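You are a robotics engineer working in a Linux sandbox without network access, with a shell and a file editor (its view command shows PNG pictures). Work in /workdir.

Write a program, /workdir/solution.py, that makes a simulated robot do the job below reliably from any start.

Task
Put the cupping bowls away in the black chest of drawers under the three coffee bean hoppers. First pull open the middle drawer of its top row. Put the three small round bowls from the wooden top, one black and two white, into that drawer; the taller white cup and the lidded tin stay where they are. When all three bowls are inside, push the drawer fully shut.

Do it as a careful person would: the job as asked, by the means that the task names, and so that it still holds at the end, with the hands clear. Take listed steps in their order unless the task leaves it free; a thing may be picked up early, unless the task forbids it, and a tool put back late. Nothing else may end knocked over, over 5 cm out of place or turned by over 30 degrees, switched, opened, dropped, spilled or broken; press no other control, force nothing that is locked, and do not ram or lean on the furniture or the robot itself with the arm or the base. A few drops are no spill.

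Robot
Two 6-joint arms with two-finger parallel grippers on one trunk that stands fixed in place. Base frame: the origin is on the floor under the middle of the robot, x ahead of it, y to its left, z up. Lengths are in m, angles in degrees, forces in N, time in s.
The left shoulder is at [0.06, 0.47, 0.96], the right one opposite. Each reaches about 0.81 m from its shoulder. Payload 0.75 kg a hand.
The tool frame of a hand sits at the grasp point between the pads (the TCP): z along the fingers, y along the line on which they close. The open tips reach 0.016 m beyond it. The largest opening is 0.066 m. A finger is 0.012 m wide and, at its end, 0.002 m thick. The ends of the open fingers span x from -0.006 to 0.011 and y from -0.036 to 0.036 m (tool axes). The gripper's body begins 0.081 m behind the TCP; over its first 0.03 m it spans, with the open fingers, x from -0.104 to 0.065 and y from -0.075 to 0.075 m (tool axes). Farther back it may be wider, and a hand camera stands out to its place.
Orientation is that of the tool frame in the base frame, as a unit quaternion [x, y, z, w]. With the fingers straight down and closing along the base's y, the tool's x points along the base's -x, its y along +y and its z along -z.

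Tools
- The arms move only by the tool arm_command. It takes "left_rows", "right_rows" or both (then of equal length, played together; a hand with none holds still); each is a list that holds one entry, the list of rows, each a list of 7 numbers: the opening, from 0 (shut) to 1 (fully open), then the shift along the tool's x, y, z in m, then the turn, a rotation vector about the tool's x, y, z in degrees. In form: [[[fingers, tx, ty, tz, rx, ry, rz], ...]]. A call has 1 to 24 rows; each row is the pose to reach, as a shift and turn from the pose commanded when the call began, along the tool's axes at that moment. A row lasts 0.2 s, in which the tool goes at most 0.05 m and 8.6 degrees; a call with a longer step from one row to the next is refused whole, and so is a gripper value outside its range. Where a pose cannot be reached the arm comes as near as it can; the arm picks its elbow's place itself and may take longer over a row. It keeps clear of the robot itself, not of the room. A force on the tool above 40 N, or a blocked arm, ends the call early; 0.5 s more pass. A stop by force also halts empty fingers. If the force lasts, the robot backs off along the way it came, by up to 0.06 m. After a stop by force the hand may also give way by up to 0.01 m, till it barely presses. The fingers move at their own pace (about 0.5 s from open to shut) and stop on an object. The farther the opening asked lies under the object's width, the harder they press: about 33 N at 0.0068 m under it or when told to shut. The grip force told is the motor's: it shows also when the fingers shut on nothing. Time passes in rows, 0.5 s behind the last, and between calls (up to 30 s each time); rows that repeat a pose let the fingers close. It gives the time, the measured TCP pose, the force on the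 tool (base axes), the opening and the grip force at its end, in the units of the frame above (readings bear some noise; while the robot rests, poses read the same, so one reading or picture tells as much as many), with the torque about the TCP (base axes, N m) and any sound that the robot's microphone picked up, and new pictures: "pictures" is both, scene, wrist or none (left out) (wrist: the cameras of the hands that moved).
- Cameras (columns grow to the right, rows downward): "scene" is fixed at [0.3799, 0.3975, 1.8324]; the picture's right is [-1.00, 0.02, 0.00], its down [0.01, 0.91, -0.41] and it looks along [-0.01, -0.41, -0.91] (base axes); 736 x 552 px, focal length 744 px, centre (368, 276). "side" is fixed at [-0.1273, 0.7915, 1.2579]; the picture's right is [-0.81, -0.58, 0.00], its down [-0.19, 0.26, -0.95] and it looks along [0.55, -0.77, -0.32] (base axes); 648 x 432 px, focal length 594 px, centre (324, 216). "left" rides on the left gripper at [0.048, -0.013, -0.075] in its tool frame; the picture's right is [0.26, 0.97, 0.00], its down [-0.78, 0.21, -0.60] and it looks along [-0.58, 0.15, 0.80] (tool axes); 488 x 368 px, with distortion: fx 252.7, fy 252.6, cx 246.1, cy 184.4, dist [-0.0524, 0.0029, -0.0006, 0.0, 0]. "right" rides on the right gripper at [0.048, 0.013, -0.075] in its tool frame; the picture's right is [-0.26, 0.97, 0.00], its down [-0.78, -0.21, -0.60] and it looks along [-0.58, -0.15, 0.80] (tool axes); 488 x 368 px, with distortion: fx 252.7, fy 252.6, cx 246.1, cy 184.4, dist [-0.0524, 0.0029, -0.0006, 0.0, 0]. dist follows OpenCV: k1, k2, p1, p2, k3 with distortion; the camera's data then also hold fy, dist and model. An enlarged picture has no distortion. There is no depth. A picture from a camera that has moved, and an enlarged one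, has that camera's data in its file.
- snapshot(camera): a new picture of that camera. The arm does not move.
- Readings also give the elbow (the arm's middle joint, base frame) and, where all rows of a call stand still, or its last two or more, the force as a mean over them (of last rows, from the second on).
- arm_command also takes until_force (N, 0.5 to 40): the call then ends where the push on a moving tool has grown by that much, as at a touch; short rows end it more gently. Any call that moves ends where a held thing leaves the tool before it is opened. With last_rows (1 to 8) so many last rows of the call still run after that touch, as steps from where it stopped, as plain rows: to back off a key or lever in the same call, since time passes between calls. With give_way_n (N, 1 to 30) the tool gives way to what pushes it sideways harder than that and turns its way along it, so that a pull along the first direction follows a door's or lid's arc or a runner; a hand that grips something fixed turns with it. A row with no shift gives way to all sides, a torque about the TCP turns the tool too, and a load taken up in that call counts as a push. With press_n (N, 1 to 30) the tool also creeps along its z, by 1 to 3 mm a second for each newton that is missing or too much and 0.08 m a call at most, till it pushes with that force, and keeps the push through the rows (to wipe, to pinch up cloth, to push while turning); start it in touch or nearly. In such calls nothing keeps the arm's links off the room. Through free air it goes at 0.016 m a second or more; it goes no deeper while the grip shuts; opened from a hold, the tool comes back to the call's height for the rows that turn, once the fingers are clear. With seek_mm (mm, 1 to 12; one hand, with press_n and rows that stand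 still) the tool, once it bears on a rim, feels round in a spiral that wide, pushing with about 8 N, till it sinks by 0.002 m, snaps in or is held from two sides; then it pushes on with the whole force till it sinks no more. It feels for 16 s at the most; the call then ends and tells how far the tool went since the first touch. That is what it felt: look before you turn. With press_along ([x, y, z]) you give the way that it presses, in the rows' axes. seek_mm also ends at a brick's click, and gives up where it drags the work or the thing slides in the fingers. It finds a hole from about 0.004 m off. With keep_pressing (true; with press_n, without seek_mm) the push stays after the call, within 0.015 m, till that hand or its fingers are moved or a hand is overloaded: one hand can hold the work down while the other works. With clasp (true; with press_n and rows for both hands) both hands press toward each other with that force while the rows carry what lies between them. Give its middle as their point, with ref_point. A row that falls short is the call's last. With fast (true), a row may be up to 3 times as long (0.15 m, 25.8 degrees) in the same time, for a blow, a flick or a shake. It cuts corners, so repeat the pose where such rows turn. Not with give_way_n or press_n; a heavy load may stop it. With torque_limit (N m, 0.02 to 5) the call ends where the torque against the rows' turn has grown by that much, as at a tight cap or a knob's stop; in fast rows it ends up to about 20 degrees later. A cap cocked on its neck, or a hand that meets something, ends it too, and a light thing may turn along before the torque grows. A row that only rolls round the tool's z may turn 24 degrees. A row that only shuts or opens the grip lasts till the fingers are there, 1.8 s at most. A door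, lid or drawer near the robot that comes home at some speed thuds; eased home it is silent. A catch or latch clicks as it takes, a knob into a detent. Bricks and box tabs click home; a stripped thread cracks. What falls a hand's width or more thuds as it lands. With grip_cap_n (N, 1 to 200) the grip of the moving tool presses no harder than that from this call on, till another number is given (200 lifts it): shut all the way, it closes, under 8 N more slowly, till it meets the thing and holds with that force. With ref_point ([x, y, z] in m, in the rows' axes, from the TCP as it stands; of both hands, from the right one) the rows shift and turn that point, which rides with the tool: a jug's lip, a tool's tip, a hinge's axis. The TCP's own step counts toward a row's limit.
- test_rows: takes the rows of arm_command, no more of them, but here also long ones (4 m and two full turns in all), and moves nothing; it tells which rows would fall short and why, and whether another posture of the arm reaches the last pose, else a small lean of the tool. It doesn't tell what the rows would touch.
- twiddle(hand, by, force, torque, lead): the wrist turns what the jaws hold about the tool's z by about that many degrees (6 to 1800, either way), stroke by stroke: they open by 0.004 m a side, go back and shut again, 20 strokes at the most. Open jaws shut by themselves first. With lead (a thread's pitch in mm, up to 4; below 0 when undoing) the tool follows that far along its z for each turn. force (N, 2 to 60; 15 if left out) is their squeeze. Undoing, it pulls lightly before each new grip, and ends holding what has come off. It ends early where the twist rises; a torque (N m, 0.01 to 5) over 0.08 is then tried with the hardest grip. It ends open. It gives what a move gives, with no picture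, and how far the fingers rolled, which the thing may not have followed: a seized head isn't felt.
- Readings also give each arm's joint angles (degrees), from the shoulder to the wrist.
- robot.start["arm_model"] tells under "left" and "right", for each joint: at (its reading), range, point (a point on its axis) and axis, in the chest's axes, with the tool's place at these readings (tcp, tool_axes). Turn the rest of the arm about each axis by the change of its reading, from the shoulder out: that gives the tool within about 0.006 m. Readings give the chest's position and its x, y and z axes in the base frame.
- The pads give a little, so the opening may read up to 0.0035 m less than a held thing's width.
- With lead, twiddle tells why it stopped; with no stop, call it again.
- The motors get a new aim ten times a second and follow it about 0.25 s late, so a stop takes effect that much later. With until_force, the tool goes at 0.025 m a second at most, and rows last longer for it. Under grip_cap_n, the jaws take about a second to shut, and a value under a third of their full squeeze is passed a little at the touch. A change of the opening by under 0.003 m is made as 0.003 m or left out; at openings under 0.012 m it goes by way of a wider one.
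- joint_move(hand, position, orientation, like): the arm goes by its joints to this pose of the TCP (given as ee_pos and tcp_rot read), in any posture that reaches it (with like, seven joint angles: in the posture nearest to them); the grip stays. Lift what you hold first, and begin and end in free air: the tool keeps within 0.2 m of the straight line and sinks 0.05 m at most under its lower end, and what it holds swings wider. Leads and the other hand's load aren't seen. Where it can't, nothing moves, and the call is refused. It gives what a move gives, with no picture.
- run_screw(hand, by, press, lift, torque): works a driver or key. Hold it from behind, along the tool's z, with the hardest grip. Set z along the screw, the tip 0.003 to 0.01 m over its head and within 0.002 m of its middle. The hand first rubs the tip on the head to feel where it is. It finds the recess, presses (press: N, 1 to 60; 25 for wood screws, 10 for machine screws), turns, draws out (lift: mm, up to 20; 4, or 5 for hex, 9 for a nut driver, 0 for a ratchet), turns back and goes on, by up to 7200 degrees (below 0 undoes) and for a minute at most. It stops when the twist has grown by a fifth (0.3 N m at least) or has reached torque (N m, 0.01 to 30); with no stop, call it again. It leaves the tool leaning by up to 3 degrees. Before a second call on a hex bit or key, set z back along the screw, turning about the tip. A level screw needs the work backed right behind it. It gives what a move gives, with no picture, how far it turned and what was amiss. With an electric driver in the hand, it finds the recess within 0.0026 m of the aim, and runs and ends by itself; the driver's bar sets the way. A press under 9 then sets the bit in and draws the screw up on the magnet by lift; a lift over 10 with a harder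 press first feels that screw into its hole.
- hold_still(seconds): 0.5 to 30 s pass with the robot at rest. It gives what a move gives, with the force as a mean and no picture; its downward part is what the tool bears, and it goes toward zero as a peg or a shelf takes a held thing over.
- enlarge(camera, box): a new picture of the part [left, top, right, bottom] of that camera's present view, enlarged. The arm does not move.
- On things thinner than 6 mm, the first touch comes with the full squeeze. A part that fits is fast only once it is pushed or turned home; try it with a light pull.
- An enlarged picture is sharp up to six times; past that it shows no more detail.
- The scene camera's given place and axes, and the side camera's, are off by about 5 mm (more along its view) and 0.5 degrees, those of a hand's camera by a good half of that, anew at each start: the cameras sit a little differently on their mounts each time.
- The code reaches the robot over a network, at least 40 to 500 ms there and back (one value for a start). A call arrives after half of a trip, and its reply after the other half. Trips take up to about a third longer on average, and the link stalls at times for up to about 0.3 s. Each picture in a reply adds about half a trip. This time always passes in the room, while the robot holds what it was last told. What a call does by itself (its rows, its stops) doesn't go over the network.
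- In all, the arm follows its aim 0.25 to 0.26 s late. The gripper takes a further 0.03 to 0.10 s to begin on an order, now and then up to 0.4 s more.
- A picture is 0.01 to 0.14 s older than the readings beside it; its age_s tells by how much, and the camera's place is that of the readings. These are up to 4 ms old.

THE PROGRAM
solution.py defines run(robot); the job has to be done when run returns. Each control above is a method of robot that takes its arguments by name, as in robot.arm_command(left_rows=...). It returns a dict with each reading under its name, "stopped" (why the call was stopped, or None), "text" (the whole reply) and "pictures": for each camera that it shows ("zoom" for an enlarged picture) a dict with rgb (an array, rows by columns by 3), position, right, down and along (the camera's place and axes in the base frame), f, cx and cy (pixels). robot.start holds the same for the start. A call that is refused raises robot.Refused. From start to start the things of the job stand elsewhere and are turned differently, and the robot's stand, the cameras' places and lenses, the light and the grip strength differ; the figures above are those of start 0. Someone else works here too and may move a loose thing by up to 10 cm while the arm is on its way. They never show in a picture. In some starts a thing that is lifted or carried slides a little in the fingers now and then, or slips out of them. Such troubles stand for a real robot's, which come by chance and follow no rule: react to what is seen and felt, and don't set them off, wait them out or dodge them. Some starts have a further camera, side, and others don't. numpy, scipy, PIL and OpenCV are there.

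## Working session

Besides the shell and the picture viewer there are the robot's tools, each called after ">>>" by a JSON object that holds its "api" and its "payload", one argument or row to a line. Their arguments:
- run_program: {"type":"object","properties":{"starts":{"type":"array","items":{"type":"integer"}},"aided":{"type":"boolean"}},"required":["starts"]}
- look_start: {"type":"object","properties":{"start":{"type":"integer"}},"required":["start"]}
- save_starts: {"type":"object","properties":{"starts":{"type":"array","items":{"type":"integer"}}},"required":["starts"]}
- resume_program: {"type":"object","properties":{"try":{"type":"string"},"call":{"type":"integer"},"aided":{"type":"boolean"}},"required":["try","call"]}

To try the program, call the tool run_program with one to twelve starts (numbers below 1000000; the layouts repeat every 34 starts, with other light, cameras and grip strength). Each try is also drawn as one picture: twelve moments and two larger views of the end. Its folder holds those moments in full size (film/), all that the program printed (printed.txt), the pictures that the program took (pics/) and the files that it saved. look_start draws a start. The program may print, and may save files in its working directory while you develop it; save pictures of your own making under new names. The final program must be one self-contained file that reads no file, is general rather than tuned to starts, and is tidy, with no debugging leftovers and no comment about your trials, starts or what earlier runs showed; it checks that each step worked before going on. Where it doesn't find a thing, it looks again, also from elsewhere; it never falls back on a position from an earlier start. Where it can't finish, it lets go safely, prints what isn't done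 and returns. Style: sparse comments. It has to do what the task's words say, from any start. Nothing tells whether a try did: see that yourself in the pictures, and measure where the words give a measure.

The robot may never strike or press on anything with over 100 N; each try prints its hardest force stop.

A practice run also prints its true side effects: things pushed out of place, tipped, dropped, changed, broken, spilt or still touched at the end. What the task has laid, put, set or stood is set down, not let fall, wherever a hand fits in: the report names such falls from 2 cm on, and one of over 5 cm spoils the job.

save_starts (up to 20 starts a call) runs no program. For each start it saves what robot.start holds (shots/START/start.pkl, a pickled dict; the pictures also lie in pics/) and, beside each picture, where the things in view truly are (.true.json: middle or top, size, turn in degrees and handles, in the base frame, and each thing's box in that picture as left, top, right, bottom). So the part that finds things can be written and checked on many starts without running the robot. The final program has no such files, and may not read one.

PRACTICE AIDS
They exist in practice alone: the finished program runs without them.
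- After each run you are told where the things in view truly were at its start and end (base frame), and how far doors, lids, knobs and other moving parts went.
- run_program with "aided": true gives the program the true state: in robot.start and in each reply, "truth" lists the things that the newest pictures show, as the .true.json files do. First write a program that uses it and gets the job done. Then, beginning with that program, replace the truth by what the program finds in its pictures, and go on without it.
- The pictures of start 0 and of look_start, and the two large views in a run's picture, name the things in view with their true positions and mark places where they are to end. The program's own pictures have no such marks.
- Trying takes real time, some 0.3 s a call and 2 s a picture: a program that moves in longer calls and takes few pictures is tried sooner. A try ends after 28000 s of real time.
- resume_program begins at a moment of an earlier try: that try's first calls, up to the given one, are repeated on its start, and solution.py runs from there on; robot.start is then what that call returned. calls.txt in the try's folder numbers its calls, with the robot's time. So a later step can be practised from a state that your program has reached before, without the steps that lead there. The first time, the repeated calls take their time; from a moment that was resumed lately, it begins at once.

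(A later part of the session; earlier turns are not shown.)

>>> {"api": "resume_program", "payload": {
  "try": "013_start5",
  "call": 15
}}

```text
start 5: the program ran to its end; ended at 42 s after 8 calls; force stops 0; side effects: bulk counter spare lid top is still touched; picture: runs/015_start5/film.png
truly, at the start (base frame, m): top spare lid drawer middle [0.642, -0.168, 0.754], slid to 0.0 (shut 0.0, open 0.218); cupping bowl middle [0.347, -0.452, 0.93], turned 135.0 degrees; cupping bowl middle [0.501, -0.369, 0.93], turned 115.0 degrees; cupping bowl middle [0.439, -0.527, 0.93], turned 47.0 degrees; refill tin lid middle [0.552, -0.581, 1.025], turned -135.0 degrees; refill tin middle [0.552, -0.581, 0.955], turned -135.0 degrees; decaf bean bin lever middle [0.565, -0.276, 1.166], turned to -0.0 degrees (shut 0.0, open 50.0); top sachet drawer middle [0.43, -0.381, 0.754], slid to 0.0 (shut 0.0, open 0.218); locker door nine middle [0.724, 0.722, 1.208], turned to 0.0 degrees (shut 0.0, open 95.0); locker door thirteen middle [0.724, 0.722, 0.982], turned to 0.0 degrees (shut 0.0, open 95.0)
truly, at the end (base frame, m): top spare lid drawer middle [0.589, -0.115, 0.754], slid to 0.0753 (shut 0.0, open 0.218); cupping bowl middle [0.347, -0.452, 0.93], turned 135.0 degrees; cupping bowl middle [0.501, -0.369, 0.93], turned 115.0 degrees; cupping bowl middle [0.439, -0.527, 0.93], turned 47.0 degrees; second spare lid drawer middle [0.642, -0.168, 0.562], slid to 0.0 (shut 0.0, open 0.218); top sachet drawer middle [0.43, -0.381, 0.754], slid to 0.0 (shut 0.0, open 0.218); top napkin drawer middle [0.854, 0.044, 0.754], slid to 0.0 (shut 0.0, open 0.218); second sachet drawer middle [0.43, -0.381, 0.562], slid to 0.0 (shut 0.0,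 open 0.218); second napkin drawer middle [0.854, 0.044, 0.562], slid to 0.0 (shut 0.0, open 0.218)
truly, parts that move: top spare lid drawer slides from 0 (shut) to 218 (open) mm: 0 at the start, 0 to 75.3 on the way, 75.3 at the end; decaf bean bin lever turns from 0 (shut) to 50 (open) degrees: -0 at the start, -0 to -0 on the way, -0 at the end; top sachet drawer slides from 0 (shut) to 218 (open) mm: 0 at the start, 0 to 0 on the way, 0 at the end; locker door nine turns from 0 (shut) to 95 (open) degrees: 0 at the start, 0 to 0 on the way, 0 at the end; locker door thirteen turns from 0 (shut) to 95 (open) degrees: 0 at the start, 0 to 0 on the way, 0 at the end; second spare lid drawer slides from 0 (shut) to 218 (open) mm: 0 at the start, 0 to 0 on the way, 0 at the end; top napkin drawer slides from 0 (shut) to 218 (open) mm: 0 at the start, 0 to 0 on the way, 0 at the end; second sachet drawer slides from 0 (shut) to 218 (open) mm: 0 at the start, 0 to 0 on the way, 0 at the end
(30, 15) [-0.3 -1.3 -0.3] [ -0.4 -14.6  -1.8] F [18.5 -8.8  5.7] dj [ 2.1  7.9  0.  -7.2 -9.  12.1  0. ] 0.0078 None None
(55, 15) [-1.3 -1.3 -0.6] [ -1.1 -15.4  -3.4] F [30.1 -6.9  4.7] dj [  2.4   9.5   0.  -10.2  -7.9  14.2  -2. ] 0.0078 None None
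(55, -4) [-50.2   0.4  -1.1] [ 0.2  2.6 -0.3] F [-4.1 14.   1.2] dj [ 4.9  1.2  0.  -3.9  5.6  3.3 -1.3] 0.0076 None None
(55, 15) [-50.1   0.1  -1.5] [ -0.  -14.3   0.1] F [  8.5 -16.5   7.3] dj [  7.1   9.3   0.  -10.2  -6.6  14.6  -1.2] 0.0073 None None
(65, -4) [-62.5   0.8  -2.5] [0.  2.5 0. ] F [-5.5 16.7 -0.7] dj [ 6.1  1.8  0.  -5.1  6.2  4.2 -1.6] 0.007 None None
(65, 15) [-59.5   0.8  -2.5] [ -0.2 -14.7   0. ] F [  9.4 -15.9   7.3] dj [  8.1  10.2   0.  -11.9  -6.   15.6  -2.1] 0.0065 None None
(72, -4) [-70.    1.1  -4.1] [-0.1  2.6  0.6] F [-5.6 19.9 -0.2] dj [ 6.8  2.2  0.  -5.5  6.6  4.4 -1.9] 0.0065 None None
(72, 15) [-67.5   0.4  -2.7] [ -0.2 -14.2   0.3] F [  8.9 -15.    6.1] dj [  8.8  10.4   0.  -12.5  -5.4  15.8  -2.4] 0.0065 None None
```

```bash
cd /workdir && ls && wc -l src/*.py && cat mk.sh rep.sh && cat src/core.py
```

```text
a.txt
b.txt
ba.py
base.py
dev.py
em.py
geo.pkl
lib.py
mk.sh
mont.py
ov.py
pics
rep.sh
runs
shots
show.py
solution.py
src
src_bak1
start0
study.py
summ.py
t1.py
t2.py
t4.py
t5.py
t6.py
t7.py
t8.py
trk.py
view
   51 src/a0.py
   89 src/collect.py
  260 src/core.py
   59 src/debug.py
  330 src/plan.py
  515 src/task.py
  346 src/vision.py
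 1650 total
cd /workdir; cat src/core.py src/vision.py src/plan.py src/task.py $( [ "$1" = final ] || echo src/debug.py ) > solution.py; python3 -c "import solution" && wc -l solution.py
# short digest of a try
for d in "$@"; do echo "== $d"; grep -v '^$' runs/$d/printed.txt | grep -E "Trying|Not done|Done|Traceback|Error|SOUND|hop|bowls \[|stowed \[|plan (stow|pull|shove)|TAKE|SET_DOWN|halt|short by|force|cpu|none|near" | cut -c1-150; done
from collections import namedtuple

import cv2
import numpy as np
from scipy.spatial.transform import Rotation

rad = np.radians
UP = np.array([0.0, 0.0, 1.0])
HANDS = ("left", "right")

# Furniture frame: origin on the floor under the shut drawer's handle, u into the chest, v to its left.
TOP = (0.0035, 0.412, -0.458, 0.458, 0.8715, 0.900)
PLATES = [(0.1078, 0.3235, v - 0.0793, v + 0.0793, 0.900, 0.911) for v in (-0.077, 0.133, 0.343)]
FRONT_U, HANDLE_Z, TRAVEL = 0.034, 0.789, 0.218
COLUMN, ROW = 0.3, 0.192
PANEL = (FRONT_U, 0.052, -0.147, 0.147, 0.675, 0.864)
INSIDE = (0.066, 0.321, -0.116, 0.116, 0.696, 0.8495)
WALL = 0.0105
TOP_Z, FLOOR_Z = TOP[5], INSIDE[4]
BOWL_R, BOWL_H, FOOT_R = 0.046, 0.060, 0.024
TIN_R, LID_Z, KNOB_Z = 0.047, 1.018, 1.04

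SHOULDER = {"left": np.array([0.06, 0.47, 0.96]), "right": np.array([0.06, -0.47, 0.96])}
UPPER, FORE, TOOL, BEND = np.hypot(0.3, 0.06), 0.3, 0.2, np.arctan2(0.06, 0.3)
Q_LOW = rad([-150.0, -70.0, 36.0, -150.0, 18.0, -168.0])
Q_HIGH = rad([150.0, 67.0, 160.0, 150.0, 121.0, 168.0])
JAW = 0.066


class Trouble(Exception):
    pass


# ---------------------------------------------------------------- geometry

def rot(axis, angle):
    angle = np.asarray(angle, float)
    i, j = (axis + 1) % 3, (axis + 2) % 3
    R = np.zeros(angle.shape + (3, 3))
    R[..., axis, axis] = 1
    R[..., i, i] = R[..., j, j] = np.cos(angle)
    R[..., j, i] = np.sin(angle)
    R[..., i, j] = -R[..., j, i]
    return R


def turn(vector):
    return Rotation.from_rotvec(vector).as_matrix()


def turn_of(R):
    return Rotation.from_matrix(R).as_rotvec()


def norm(v):
    return np.linalg.norm(v, axis=-1)


def unit(v):
    return v / np.maximum(norm(v), 1e-9)[..., None]


def attitude(yaw, lean, tilt):
    """Fingers down and turned by yaw; lean swings them along the jaws' line, tilt across it."""
    return rot(2, yaw) @ rot(1, np.pi) @ rot(0, -np.asarray(lean)) @ rot(1, -np.asarray(tilt))


def resample(path, step):
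    path = np.asarray(path, float)
    out = [path[:1]]
    for a, b in zip(path, path[1:]):
        n = max(1, int(np.ceil(np.max(np.abs(b - a) / step))))
        out.append(np.linspace(a, b, n + 1)[1:])
    return np.vstack(out)


def forward(shoulder, q):
    q = np.moveaxis(np.asarray(q, float), -1, 0)
    base = rot(2, q[0])
    elbow = shoulder + UPPER * (base @ rot(1, q[1] + BEND))[..., 2]
    R = base @ rot(1, q[1] + q[2])
    wrist = elbow + FORE * R[..., 2]
    R = R @ rot(2, q[3]) @ rot(1, q[4]) @ rot(2, q[5])
    return wrist + TOOL * R[..., 2], R, elbow, wrist


def inverse(shoulder, p, R):
    w = p - TOOL * R[..., 2] - shoulder
    out, dist = np.hypot(w[..., 0], w[..., 1]), norm(w)
    cosine = (dist ** 2 - UPPER ** 2 - FORE ** 2) / (2 * UPPER * FORE)
    bend = np.arccos(np.clip(cosine, -1, 1)) - np.maximum(cosine - 1, 0)
    upper = np.arctan2(out, w[..., 2]) - np.arctan2(FORE * np.sin(bend), UPPER + FORE * np.cos(bend))
    swing = np.arctan2(w[..., 1], w[..., 0])
    M = np.swapaxes(rot(2, swing) @ rot(1, upper + bend), -1, -2) @ R
    return np.stack([swing, upper - BEND, bend + BEND, np.arctan2(M[..., 1, 2], M[..., 0, 2]),
                     np.arccos(np.clip(M[..., 2, 2], -1, 1)), np.arctan2(M[..., 2, 1], -M[..., 2, 0])], -1)


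def joint_room(q):
    return np.minimum(q - Q_LOW, Q_HIGH - q).min(-1)


def loft(sections, along=0.012, across=0.07):
    """Points on a solid whose sections (x0, x1, y0, y1, depth behind the TCP) are given."""
    points = []
    for x0, x1, y0, y1, back in resample(sections, along):
        xs = np.linspace(x0, x1, int(np.ceil((x1 - x0) / across)) + 1)
        ys = np.linspace(y0, y1, int(np.ceil((y1 - y0) / across)) + 1)
        points += [(x, y, -back) for x in xs for y in ys if x in (x0, x1) or y in (y0, y1)]
    return np.array(points)


FINGER = loft([(-0.005, 0.008, 0.0, 0.002, -0.016), (-0.017, 0.018, 0.003, 0.018, 0.02),
               (-0.028, 0.028, 0.005, 0.026, 0.05), (-0.02, 0.02, 0.006, 0.026, 0.074)])
RAIL = loft([(-0.018, 0.018, -0.075, 0.075, 0.076), (-0.019, 0.019, -0.075, 0.075, 0.099)], 0.03, 0.013)
MOTOR = loft([(-0.034, 0.034, -0.014, 0.014, 0.097), (-0.04, 0.022, -0.023, 0.023, 0.11),
              (-0.04, 0.022, -0.023, 0.023, 0.135), (-0.03, 0.03, -0.026, 0.026, 0.145),
              (-0.026, 0.026, -0.026, 0.026, 0.22)], 0.013)
BLOCK = loft([(-0.106, -0.104, -0.023, 0.023, 0.10), (-0.114, -0.062, -0.024, 0.024, 0.12),
              (-0.075, -0.062, -0.022, 0.022, 0.141)], 0.015, 0.018)
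LENS = loft([(0.052, 0.056, 0.008, 0.02, 0.072), (0.044, 0.065, 0.003, 0.024, 0.083),
             (0.048, 0.055, 0.005, 0.02, 0.094)])


def fingers(opening, part=FINGER):
    one = part + [0, opening * JAW / 2, 0]
    return np.vstack([one, one * [1, -1, 1]])


def body(hand):
    return np.vstack([RAIL, MOTOR, BLOCK, LENS * [1, -1 if hand == "left" else 1, 1]])


def ring(radius, z, n):
    a = np.arange(n) * 2 * np.pi / n
    return np.stack([radius * np.cos(a), radius * np.sin(a), np.full(n, float(z))], -1)


BOWL = np.vstack([ring(BOWL_R + 0.001, 0, 24), ring(BOWL_R, -0.015, 16), ring(0.043, -0.03, 16),
                  ring(0.036, -0.046, 12), ring(FOOT_R, -BOWL_H, 12)])


def handle_box(v):
    return -0.005, FRONT_U, v - 0.075, v + 0.075, HANDLE_Z - 0.005, HANDLE_Z + 0.005


def drawer_boxes(pulled):
    u0, u1, v0, v1, z0, z1 = INSIDE
    boxes = [PANEL, (PANEL[1], u0, v0, v1, z0, z1), (u1, u1 + WALL, v0, v1, z0, z1),
             (PANEL[1], u1, v0 - WALL, v0, z0 - WALL, z1), (PANEL[1], u1, v1, v1 + WALL, z0 - WALL, z1)]
    return np.array(boxes) - np.array([1, 1, 0, 0, 0, 0]) * pulled


def carcass_boxes():
    half = PANEL[3] + 0.002
    return [(FRONT_U, 0.41, -0.45, -half, 0, TOP[4]), (FRONT_U, 0.41, half, 0.45, 0, TOP[4]),
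            (FRONT_U, 0.41, -half, half, 0, PANEL[4]), (PANEL[1], 0.41, -half, half, 0.856, TOP[4])]


def hopper_boxes():
    boxes = []
    for plate in PLATES:
        v = (plate[2] + plate[3]) / 2
        boxes += [(0.138, 0.30, v - 0.042, v + 0.042, 1.09, 1.165), (0.268, 0.30, v - 0.02, v + 0.02, 0.9, 1.09),
                  (0.165, 0.205, v - 0.02, v + 0.02, 1.05, 1.09), (0.122, 0.19, v - 0.07, v - 0.04, 1.11, 1.242)]
    return boxes


class Room:
    """Distance to the nearest obstacle, on a grid in the furniture frame."""
    CELL, CAP = 0.003, 0.06
    LOW, HIGH = np.array([-0.6, -0.9, 0.66]), np.array([0.48, 0.7, 1.56])

    def __init__(self, grid=None):
        self.axes = [np.arange(a, b, self.CELL, dtype=np.float32) for a, b in zip(self.LOW, self.HIGH)]
        shape = [len(a) for a in self.axes]
        self.grid = np.full(shape, round(self.CAP * 2000), np.int8) if grid is None else grid.copy()

    def copy(self):
        return Room(self.grid)

    def add(self, box, footprint):
        cut = tuple(slice(*np.searchsorted(a, [box[2 * k] - self.CAP, box[2 * k + 1] + self.CAP]))
                    for k, a in enumerate(self.axes))
        u, v, z = (a[c] for a, c in zip(self.axes, cut))
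        high = np.maximum(box[4] - z, z - box[5]).astype(np.float32)
        for i, row in enumerate(footprint(u[:, None], v[None, :]).astype(np.float32)):
            flat = row[:, None]
            d = np.hypot(np.maximum(flat, 0), np.maximum(high, 0)) + np.minimum(np.maximum(flat, high), 0)
            view = self.grid[cut][i]
            np.minimum(view, np.rint(np.clip(d, -self.CAP, self.CAP) * 2000).astype(np.int8), out=view)

    @staticmethod
    def rectangle(box, u, v):
        a, b = np.maximum(box[0] - u, u - box[1]), np.maximum(box[2] - v, v - box[3])
        return np.hypot(np.maximum(a, 0), np.maximum(b, 0)) + np.minimum(np.maximum(a, b), 0)

    def add_box(self, box):
        self.add(box, lambda u, v: self.rectangle(box, u, v))

    def add_post(self, centre, radius, z0, z1):
        cu, cv = centre[:2]
        self.add((cu - radius, cu + radius, cv - radius, cv + radius, z0, z1),
                 lambda u, v: np.hypot(u - cu, v - cv) - radius)

    def add_bowl(self, centre, foot):
        self.add_post(centre, BOWL_R + 0.001, foot + 0.025, foot + BOWL_H)
        self.add_post(centre, 0.038, foot, foot + 0.025)

    def distance(self, points):
        cell = np.rint((points - self.LOW.astype(np.float32)) * np.float32(1 / self.CELL)).astype(np.int32)
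        index = np.ravel_multi_index(tuple(np.moveaxis(cell, -1, 0)), self.grid.shape, mode="clip")
        return self.grid.ravel()[index] * np.float32(0.0005)


class Place:
    """Where the chest stands in the base frame."""

    def __init__(self, x, y, yaw):
        self.origin, self.yaw, self.R = np.array([x, y, 0.0]), yaw, rot(2, yaw)

    def local(self, p):
        return (p - self.origin) @ self.R

    def base(self, p):
        return p @ self.R.T + self.origin

    def moved(self, change):
        return Place(*(self.origin[:2] + change[:2]), self.yaw + change[2])


def fixed_room(place):
    room = Room()
    for box in [TOP, *carcass_boxes(), *PLATES, *hopper_boxes(), (0.45, 1.0, -2, 2, 0, 2), (-2, 2, 0.64, 1.0, 0, 2)]:
        room.add_box(box)
    for v in (-COLUMN, COLUMN):
        room.add_box(handle_box(v))
    for plate in PLATES:
        room.add_post((0.2, (plate[2] + plate[3]) / 2), 0.08, 1.18, 1.48)
    room.add_post((0.185, 0.345), 0.05, 0.9, 1.0)

    def deck(u, v):
        p = place.base(np.stack(np.broadcast_arrays(u, v, 0.0), -1))
        return Room.rectangle((-0.25, 0.188, -0.613, 0.613), p[..., 0], p[..., 1])

    room.add((-2, 2, -2, 2, 0.77, 0.845), deck)
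    room.add_post(place.local(np.array([-0.21, 0.0, 0.0])), 0.04, 0.8, 2.0)
    for hand in HANDS:
        room.add_post(place.local(SHOULDER[hand]), 0.075, 0.8, 0.99)
    return room


def segment_distance(points, a, b):
    d, rel = (b - a)[..., None, :], points - a[..., None, :]
    t = np.clip((rel * d).sum(-1) / (d * d).sum(-1), 0, 1)
    return norm(rel - t[..., None] * d)


def placed(points, p, R):
    return points.astype(np.float32) @ np.swapaxes(R, -1, -2).astype(np.float32) + p[..., None, :].astype(np.float32)
```

```bash
cd /workdir && cat src/task.py
```

```text
# ---------------------------------------------------------------- moving

QUICK, STEADY, SLOW = 0.035, 0.02, 0.008


class Limb(Arm):
    """Moves an arm, making up for the way its soft joints trail their aim."""

    def __init__(self, hand, belief, robot):
        super().__init__(hand, belief)
        self.robot, self.opening, self.grip, self.way_out = robot, 1.0, None, None
        self.lag = rad([[-0.2, -1.2, -0.7, -0.4, -0.4, -0.4], [0.2, 0.4, 0.4, 0.4, 0.4, 0.4]])
        self.read(robot.start)
        self.aim = self.q
        self.lens = self.view(robot.start["pictures"][hand])
        p, R = forward(self.shoulder, self.q)[:2]
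        self.lens.p, self.lens.R = (self.lens.p - p) @ R, R.T @ self.lens.R

    def read(self, reply):
        R = Rotation.from_quat(reply[f"{self.hand}_tcp_rot"]).as_matrix()
        self.q = inverse(self.shoulder, np.array(reply[f"{self.hand}_ee_pos"]), R)
        self.width = reply[f"{self.hand}_width"]

    @property
    def holds(self):
        return self.opening == 0 and 0.0015 < self.width < 0.016

    def view(self, picture):
        view, (p, R) = View(picture), forward(self.shoulder, self.q)[:2]
        for finger in np.split(fingers(self.width / JAW), 2):
            view.cover(placed(finger, p, R))
        return view

    def send(self, aims):
        (p0, R0), (p, R) = (forward(self.shoulder, q)[:2] for q in (self.aim, aims))
        rows = np.c_[np.full(len(p), self.opening), (p - p0) @ R0, np.degrees(turn_of(R0.T @ R))]
        reply = self.robot.arm_command(**{f"{self.hand}_rows": [rows.tolist()]})
        self.read(reply)
        halt = reply["stopped"] or next((reply[key] for key in reply if "out of reach" in key), None)
        self.aim = self.q if halt else aims[-1]
        return halt

    def follow(self, path, pace, free=True):
        """Runs along a joint path; gives the reason if the arm was halted."""
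        start, lead = self.q, self.aim - self.q
        path, aims = resample([start, *path], 0.004), [self.aim]
        for q, step in zip(path[1:], np.diff(path, axis=0)):
            lead = np.clip(lead + 6 * step, np.minimum(self.lag[0], lead), np.maximum(self.lag[1], lead))
            aims.append(q + lead)
        p, R = forward(self.shoulder, aims)[:2]
        turns = norm(turn_of(np.swapaxes(R[:-1], 1, 2) @ R[1:]))
        rows = np.r_[0, np.cumsum(np.maximum(norm(np.diff(p, axis=0)) / pace, turns / min(0.12, 5 * pace)) + 1e-9)]
        marks = np.linspace(0, rows[-1], int(rows[-1]) + 2)[1:]
        aims = np.stack([np.interp(marks, rows, joint) for joint in np.transpose(aims)], 1)
        for first in range(0, len(aims), 24):
            halt = self.send(aims[first:first + 24])
            if halt:
                return halt
        for way, edge in zip((-1, 1), self.lag):
            moved = free & (way * (path[-1] - path[max(len(path) - 12, 0)]) > 0.003) & (np.abs(self.q - start) > 0.002)
            edge[moved] = np.clip(self.aim - self.q, -0.06, 0.06)[moved]
        self.lag[:] = np.sort(self.lag, 0)
        return None

    def move(self, path, pace, within=None):
        halt = self.follow(path, pace)
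        for _ in range(3 if within else 0):
            marks = [placed(RAIL[[0, -1]] * [[0], [1]], *self.pose(q)) for q in (self.q, path[-1])]
            if not halt and norm(marks[0] - marks[1]).max() > within:
                halt = self.follow(path[-1:], SLOW)
        if halt:
            raise Trouble(f"the {self.hand} arm was halted: {halt}")

    def jaws(self, opening):
        self.opening = opening
        self.send(np.array([self.aim] * 2))

    def back_out(self):
        """Goes back along the way that led into a narrow place."""
        path, self.way_out = self.way_out, None
        if path is not None:
            path = resample(path, 0.02)
            self.follow(path[np.argmin(norm(path - self.q)):], 0.012)


# ---------------------------------------------------------------- the job

COUNT = 3
RIM_RADII = [0.0425, BOWL_R]
TOP_AREA = np.array([0.0, 0.41, -0.46, 0.2])


def grid_points(u0, u1, v0, v1, z):
    return level_grid(u0, u1, v0, v1, z, 0.035).reshape(-1, 3)


class Job:
    def __init__(self, robot):
        self.robot, self.rng = robot, np.random.default_rng(0)
        self.limbs = {hand: Limb(hand, None, robot) for hand in HANDS}
        self.pulled, self.bowls, self.tin, self.stowed = 0.0, None, None, []
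        self.main = self.belief = self.fixed = self.source = self.half = None
        self.drawer = Room()
        for box in [*drawer_boxes(0), handle_box(0)]:
            self.drawer.add_box(box)

    # ------------------------------------------------------------ what is where

    def room(self, limb, drawer=True, without=None):
        room = self.fixed.copy()
        if drawer:
            for box in [*drawer_boxes(self.pulled), handle_box(0) - np.array([1, 1, 0, 0, 0, 0]) * self.pulled]:
                room.add_box(box)
        for at in self.stowed:
            room.add_bowl(at + [TRAVEL - self.pulled, 0], FLOOR_Z)
        if self.bowls is None:
            room.add_box((0.0, 0.41, -0.46, -0.05, TOP_Z, TOP_Z + BOWL_H))
            room.add_box((0.24, 0.41, -0.46, -0.15, TOP_Z, KNOB_Z))
        else:
            room.add_post(self.tin, TIN_R + 0.003, TOP_Z, LID_Z)
            room.add_post(self.tin, 0.014, LID_Z, KNOB_Z)
        for k, at in enumerate(self.bowls or []):
            if k != without:
                room.add_bowl(at, TOP_Z)
        for other in self.limbs.values():
            if other is not limb:
                hand = placed(other.shape(1), *other.pose(other.q))
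                room.add_box(np.c_[hand.min(0), hand.max(0)].ravel())
                for point in resample(other.skeleton(other.q), 0.07):
                    room.add_post(point, 0.05, point[2] - 0.05, point[2] + 0.05)
        return room

    def sight_blocks(self):
        return solids(self.pulled) + ([] if self.tin is None else [post_box(self.tin, 0.035, TOP_Z, LID_Z - 0.005)])

    def scene_view(self, picture):
        view = View(picture)
        for limb in self.limbs.values():
            p, R, elbow, wrist = forward(limb.shoulder, limb.q)
            for part in (fingers(limb.width / JAW), RAIL, MOTOR, BLOCK):
                view.cover(placed(part, p, R))
            for a, b in ((limb.shoulder, elbow), (elbow, wrist)):
                view.cover(np.vstack([end + way * 0.04 * np.eye(3) for end in (a, b) for way in (1, -1)]))
        return view

    def look(self, limb=None, pulls=None, slide=0.0015):
        """A new picture from that hand, or else of the scene, set into the furniture frame."""
        name = limb.hand if limb else "scene"
        picture = self.robot.snapshot(camera=name)["pictures"][name]
        view = limb.view(picture) if limb else self.scene_view(picture)
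        if limb and limb.grip:
            self.check_grip(limb, view)
            view.cover(placed(limb.grip.points, *forward(limb.shoulder, limb.q)[:2]))
        clutter = [post_box(at, 0.04, TOP_Z, TOP_Z + BOWL_H) for at in self.bowls or []]
        view.match, pulled = self.belief.observe(view, name, limb and limb.q, pulls or [self.pulled], slide, clutter)
        self.pulled = float(np.clip(pulled, 0, TRAVEL))
        return view

    def find_chest(self):
        picture = self.robot.start["pictures"]["scene"]
        rivals = [[score, Belief(place, self.rng)] for score, place in chest_guesses(self.scene_view(picture))]
        for parked in (False, True):
            for rival in rivals:
                rival[0] += rival[1].observe(self.scene_view(picture), "scene", None, [0.0])[0].score
            score, self.belief = max(rivals, key=lambda rival: rival[0])
            self.fixed = fixed_room(self.belief.place)
            for limb in self.limbs.values():
                limb.belief = self.belief
            self.main = min(self.limbs.values(), key=lambda limb: norm(limb.shoulder - self.belief.place.origin))
            if not parked:
                for limb in sorted(self.limbs.values(), key=lambda limb: abs(limb.q[0])):
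                    self.park(limb)
                picture = self.robot.snapshot(camera="scene")["pictures"]["scene"]
        if score < 100:
            raise Trouble("the chest of drawers is not to be seen")

    def look_round(self, limb, targets):
        """Yields the scene's picture, then the hand's from places that show what has been seen least."""
        weights = np.ones(len(targets))
        for camera in (None, limb, limb, limb, limb):
            if camera:
                room = self.room(limb)
                self.go(limb, viewpoint(limb, limb.lens, room, limb.q, targets, weights, self.sight_blocks(),
                                        self.rng).path, 1.0, room)
            view = self.look(camera)
            seen = view.shows(view.project(targets)) & ~hidden(view.p, targets, self.sight_blocks())
            weights[seen] *= 0.15 if camera else 0.5
            yield view

    def survey(self, limb):
        """Finds the tin and the bowls that still stand on the top."""
        wanted, rims, lids = COUNT - len(self.stowed), [], []
        targets = np.vstack([grid_points(0.03, 0.37, -0.43, -0.08, TOP_Z + BOWL_H),
                             grid_points(0.03, 0.1, -0.06, 0.16, TOP_Z + BOWL_H)])
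        for view in self.look_round(limb, targets):
            rims.append(Rims(view, TOP_AREA, TOP_Z + BOWL_H, RIM_RADII, solids(0)))
            if len(rims) == 1:
                continue
            # From the far scene camera a rim and the lid look alike, so the lid is sought from the hand alone.
            lids.append(Rims(view, TOP_AREA, LID_Z, [TIN_R], solids(0)))
            bowls, tins = rounds_in(rims, 0.13), rounds_in(lids, 0.16 if self.tin is None else 0.3)
            tin = tins[0].at if tins else self.tin
            bowls = [b for b in bowls if tin is None or norm(b.at - tin) > 0.07][:wanted]
            if tin is not None and len(bowls) == wanted and bowls[-1].score > 0.25:
                break
        if tin is None or not bowls:
            raise Trouble("no bowl is to be seen on the top" if tin is not None else "the tin is not to be seen")
        self.tin, self.bowls = tin, sorted((b.at for b in bowls), key=norm)

    def inspect_drawer(self, expected):
        """Finds the bowls in the open drawer; the first expected place is that of the newest."""
        area = np.array([INSIDE[0] - TRAVEL + 0.03, INSIDE[1] - TRAVEL - 0.03, -0.085, 0.085])
        targets = np.vstack([ring(BOWL_R, FLOOR_Z + BOWL_H, 12) + [*at, 0] for at in expected[:1] + expected])
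        rims = []
        for view in self.look_round(self.main, targets):
            rims.append(Rims(view, area, FLOOR_Z + BOWL_H, RIM_RADII, solids(self.pulled)))
            bowls = rounds_in(rims, 0.1)[:len(expected)]
            if len(rims) > 1 and len(bowls) == len(expected) and bowls[-1].score > 0.17:
                break
        self.stowed = [b.at - [TRAVEL - self.pulled, 0] for b in bowls]

    # ------------------------------------------------------------ free moves

    def go(self, limb, goal, opening, room=None, within=None):
        room = room or self.room(limb)
        limb.opening = opening
        for tries_left in (2, 1, 0):
            path = route(limb, room, limb.q, goal, max(opening, limb.width / JAW), self.rng, limb.grip)
            if path is None:
                raise Trouble(f"the {limb.hand} arm has no free way")
            try:
                return limb.move(path, STEADY if limb.grip else QUICK, within)
            except Trouble:
                if not tries_left or (limb.grip and not limb.holds):
                    raise

    def park(self, limb):
        room = self.room(limb)
        goals = rad([(swing, -30, 105, 0, 105, 0) for swing in (0, 15, -15, 30, -30)])
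        gaps = np.minimum(limb.clearance(room, goals, limb.shape(1)), 0.05)
        self.go(limb, goals[np.argmax(gaps)], 1.0, room)

    # ------------------------------------------------------------ the drawer

    def stroke(self, planner, opening, pulls):
        """Brings the hand before the drawer, checks the aim by its camera, and gives the rest of the path."""
        limb = self.main
        plan = planner(limb, self.room(limb, drawer=False))
        if plan.gap < 0.002:
            raise Trouble("the hand has no room at the drawer")
        p, R = limb.pose(plan.path)
        self.go(limb, plan.path[0], opening)
        self.look(limb, pulls)
        limb.move(limb.joints(p, R)[:1], SLOW, 0.004)
        limb.way_out = limb.joints(p, R)[2::-1]
        limb.move(limb.joints(p, R)[:2], 0.012, 0.003)
        return plan, p, R

    def measure_drawer(self, felt):
        edge = np.linspace((FRONT_U - felt - 0.03, -0.16, 0.83), (FRONT_U - felt - 0.03, 0.16, 0.83), 12)
        before, self.pulled = self.pulled, float(np.clip(felt, 0, TRAVEL))
        limb, room = self.main, self.room(self.main)
        targets = np.vstack([edge, edge + [0.045, 0, 0.04], edge * [0, 1, 0] + [0, 0, TOP_Z]])
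        self.go(limb, viewpoint(limb, limb.lens, room, limb.q, targets, np.ones(len(targets)), solids(self.pulled),
                                self.rng).path, 1.0, room)
        self.look(limb, [self.pulled, (before + self.pulled) / 2, before], 0.012)

    def pull_handle(self):
        limb = self.main
        plan, p, R = self.stroke(lambda arm, room: pull_plan(arm, room, self.drawer, self.pulled, self.rng), WIDE, None)
        self.look(limb)
        path = limb.joints(p, R)
        limb.move(path[1:2], SLOW, 0.003)
        limb.move(path[2:3], SLOW, 0.002)
        limb.jaws(0.0)
        if not limb.holds:
            raise Trouble("the fingers missed the handle")
        limb.way_out = None
        limb.follow(path[3:-1], 0.012, free=False)
        p, R = limb.pose(limb.q)
        limb.follow([limb.joints(p + [0.001, 0, 0], R)], SLOW, free=False)
        limb.jaws(0.4)
        limb.follow([limb.joints(p - 0.032 * R[:, 2], R), limb.joints(p - 0.034 * R[:, 2] + 0.02 * UP, R)], SLOW)
        self.measure_drawer(-p[0])

    def shove(self, way):
        limb = self.main
        plan, p, R = self.stroke(lambda arm, room: shove_plan(arm, room, self.drawer, self.pulled, way, self.rng),
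                                 0.0, None)
        limb.way_out, goal = None, self.pulled - way * plan.detail[-1]

        def short(q=None):
            return way * (p[-3] - limb.pose(limb.q if q is None else q)[0])[..., 0]

        path = resample(limb.joints(p, R)[2:-2], 0.004)
        ease = max(1, int(np.argmax(short(path) < 0.015)))
        halt = limb.follow(path[:ease], 0.009, free=False) or limb.follow(path[ease:], 0.002, free=False)
        at_end = min(goal, TRAVEL - goal) < 0.002
        for _ in range(6 if at_end and not halt else 0):
            before, (aim_p, aim_R) = short(), limb.pose(limb.aim)
            halt = limb.send(limb.joints(aim_p + np.outer([0.003, 0.006], [way, 0, 0]), np.array([aim_R] * 2)))
            if halt or before - short() < 0.002 and short() < 0.004:
                break
        felt, (here, R) = goal + way * short(), limb.pose(limb.q)
        limb.follow(limb.joints(here + p[-2:] - p[-3], np.array([R] * 2)), 0.012)
        self.measure_drawer(felt)

    def open_drawer(self):
        if self.pulled < 0.11:
            self.pull_handle()
        else:
            self.shove(-1)

    # ------------------------------------------------------------ the bowls

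    def check_grip(self, limb, view):
        """Measures in the hand's picture how the bowl hangs in the fingers."""
        grip, (p, R) = limb.grip, forward(limb.shoulder, limb.q)[:2]
        given = view.p, view.R
        view.p, view.R = ((view.p - p) @ R - grip.p) @ grip.R, grip.R.T @ R.T @ view.R
        arm = view.p - np.array([0, -grip.side * PINCH_R, -0.01])
        swing = np.r_[np.cross(np.eye(3), arm).T, np.eye(3)]
        spread = np.diag(np.r_[0.003, 0.002, 0.005, [1e-3] * 4] ** 2)
        spread[:6, :6] += swing @ np.diag([0.08, 0.15, 0.05]) ** 2 @ swing.T
        edges = Edges().circle(RIM_RADII[0], -0.001).circle(RIM_RADII[1], -0.002)
        match = align(view, edges, [], spread, self.rng)
        if match.score > 5:
            back = turn(match.change[3:6]).T
            axis = grip.R @ back[:, 2]
            centre = grip.p + grip.R @ (view.p - back @ (view.p + match.change[:3]))
            limb.grip = Grip(grip.side, np.arctan2(-axis[0], -axis[2]), np.arcsin(axis[1]), centre)
        view.p, view.R = given
        return match

    def picks(self, limb, room, at):
        return {side: pick_choices(limb, room, at, side) for side in (1, -1)}

    def order_front(self):
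        """The front corner to fill first: the one that leaves the easier way into the other."""
        def last_worth(corner):
            room = self.room(self.main)
            room.add_bowl(corner, FLOOR_Z)
            return stow_plan(self.main, room, [], 0, self.rng).worth

        return np.sign(max(CORNERS, key=last_worth)[1])

    def next_bowl(self):
        """Takes one bowl to the drawer or, where no grip suits both places, to a handier spot on the top."""
        main, to_come = self.main, COUNT - 1 - len(self.stowed)
        self.survey(main)
        half = self.order_front() if to_come == 1 else 0
        direct = []
        for k, at in enumerate(self.bowls):
            room = self.room(main, without=k)
            picks = self.picks(main, room, at)
            if best_of(picks[1] + picks[-1]).gap > 0.003:
                direct.append((stow_plan(main, room, self.stowed, to_come, self.rng, picks, half=half), k))
                if direct[-1][0].gap > 0.011:
                    break
        plan, k = max(direct, key=lambda pair: pair[0].worth, default=(None, None))
        gap = plan.gap if plan else -1
        if gap < 0.008 and self.relay(stow_plan(main, self.room(main), self.stowed, to_come, self.rng, half=half), gap):
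            return
        if gap < 0.002:
            raise Trouble("no bowl can be brought into the drawer")
        self.take(main, k, plan.detail[0], plan.detail[4])
        self.stow(plan, to_come)

    def relay(self, ideal, to_beat):
        last = (ideal.detail[0] < 0) * len(TILTS) + np.argmin(np.abs(TILTS - ideal.detail[4]))
        for k, at in enumerate(self.bowls if ideal.gap > to_beat + 0.002 else []):
            others = self.bowls[:k] + self.bowls[k + 1:]
            places = [at] + [spot for spot in SPOTS if all(norm(spot - other) > 0.115 for other in others)]
            choices = {}
            for hand, limb in self.limbs.items():
                room = self.room(limb, without=k)
                choices[hand] = [sum(self.picks(limb, room, place).values(), []) for place in places]
            tables = {hand: np.array([[pick.worth for pick in row] for row in rows]) for hand, rows in choices.items()}
            worth, hand, to, index = relay_hop(tables, tables[self.main.hand][:, last])
            if worth > max(to_beat, 0.001):
                limb, detail = self.limbs[hand], choices[hand][to][index].detail
                if limb is not self.main:
                    self.park(self.main)
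                    self.survey(limb)
                    k = int(np.argmin(norm(np.array(self.bowls) - at)))
                self.take(limb, k, detail[0], detail[3])
                self.set_down(limb, places[to], detail)
                if limb is not self.main:
                    self.park(limb)
                return True
        return False

    def take(self, limb, k, side, tilt):
        at = self.bowls[k]
        pick, = pick_choices(limb, self.room(limb, without=k), at, side, np.array([tilt]))
        if pick.gap < 0.002:
            raise Trouble("the hand has no room at the bowl")

        def way():
            p, R = pick_poses(at, *pick.detail)
            return limb.joints(p, np.broadcast_to(R, (len(p), 3, 3)))

        self.go(limb, way()[0], WIDE)
        for stage in (0, 1):
            area = np.repeat(at, 2) + [-0.03, 0.03, -0.03, 0.03]
            rims = Rims(self.look(limb), area, TOP_Z + BOWL_H, RIM_RADII, solids(0))
            score, found = rims.near(at, 0.02)
            if score < 0.06:
                raise Trouble("the bowl is no longer where it was seen")
            at = self.bowls[k] = found
            limb.way_out = way()[2::-1]
            limb.move(way()[stage:stage + 2], SLOW, 0.002)
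        limb.jaws(0.0)
        if not limb.holds:
            raise Trouble("the fingers missed the rim")
        limb.grip, limb.way_out, self.source = Grip(side, tilt), None, (self.bowls.pop(k), pick.detail)
        limb.move(way()[3:], SLOW, 0.006)
        self.look(limb)
        if not limb.holds:
            raise Trouble("the bowl slipped from the fingers")

    def set_down(self, limb, at, detail):
        grip = limb.grip
        R = attitude(detail[1], grip.lean + detail[0] * detail[2], grip.tilt)
        p = resting(at[None], TOP_Z, grip, R[None])[0]
        self.go(limb, limb.joints(p + LIFT * UP, R), 0.0)
        self.look(limb)
        p = resting(at[None], TOP_Z, limb.grip, R[None])[0]
        limb.move([limb.joints(p + 0.012 * UP, R)], SLOW, 0.003)
        limb.follow([limb.joints(p, R)], 0.004, free=False)
        limb.jaws(0.5)
        limb.grip = None
        self.bowls.append(at)
        limb.move([limb.joints(p + 0.065 * unit(UP - R[:, 2]), R)], 0.012)

    def stow(self, plan, to_come):
        limb = self.main
        room = self.room(limb)

        def fitted():
            yaw, half = plan.detail[3], np.sign(plan.detail[2]) * (to_come == 1)
            return stow_search(limb, room, self.stowed, to_come, self.rng, limb.grip.side, (yaw - 0.4, yaw + 0.4),
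                               grip=limb.grip, seed=plan.detail, half=half).run(25)

        plan = fitted()
        if plan.gap < 0.006:
            plan = best_of([plan, stow_plan(limb, room, self.stowed, to_come, self.rng, grip=limb.grip)])
        if plan.gap < 0.001:
            raise Trouble("the bowl hangs badly for the drawer")
        self.go(limb, plan.path[-1], 0.0, room)
        self.look(limb)
        plan = fitted()
        p, R = limb.pose(plan.path)
        limb.way_out = plan.path
        limb.move(plan.path[:6:-1], 0.012, 0.003)
        self.look(limb)
        path = limb.way_out = limb.joints(p, R)
        limb.move(path[7:1:-1], SLOW, 0.002)
        if not limb.holds:
            raise Trouble("the bowl slipped from the fingers")
        limb.follow(path[1::-1], 0.005, free=False)
        limb.jaws(AJAR)
        limb.grip = None
        limb.move(path[:3], 0.005)
        limb.back_out()
        expected = [plan.detail[1:3]] + self.stowed
        self.stowed = expected
        self.inspect_drawer(expected)

    # ------------------------------------------------------------ the whole

    def recover(self):
        """Leaves narrow places and sets down what is still held."""
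        for limb in self.limbs.values():
            if not limb.holds:
                limb.grip = None
            if limb.way_out is not None and not limb.grip:
                limb.jaws(max(limb.opening, AJAR))
            limb.back_out()
            if limb.grip:
                self.set_down(limb, *self.source)
            if self.main and limb is not self.main:
                self.park(limb)

    def until(self, done, step, tries):
        for _ in range(tries):
            if done():
                return
            try:
                step()
            except Trouble as trouble:
                print("Trying again:", trouble)
                self.recover()
        if not done():
            raise Trouble("the tries for this step are used up")

    def run(self):
        self.find_chest()
        self.measure_drawer(0.0)
        self.until(lambda: self.pulled > TRAVEL - 0.005, self.open_drawer, 5)
        self.until(lambda: len(self.stowed) == COUNT, self.next_bowl, 16)
        self.until(lambda: self.pulled < 0.003, lambda: self.shove(1), 5)
        self.park(self.main)


def run(robot):
    job = Job(robot)
    try:
        job.run()
        print("Done: the three bowls are in the drawer and it is shut.")
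    except (Trouble, robot.Refused) as trouble:
        print(f"Not done: {trouble}. {len(job.stowed)} of {COUNT} bowls are in the drawer, "
              f"which stands {job.pulled:.3f} m open.")
```

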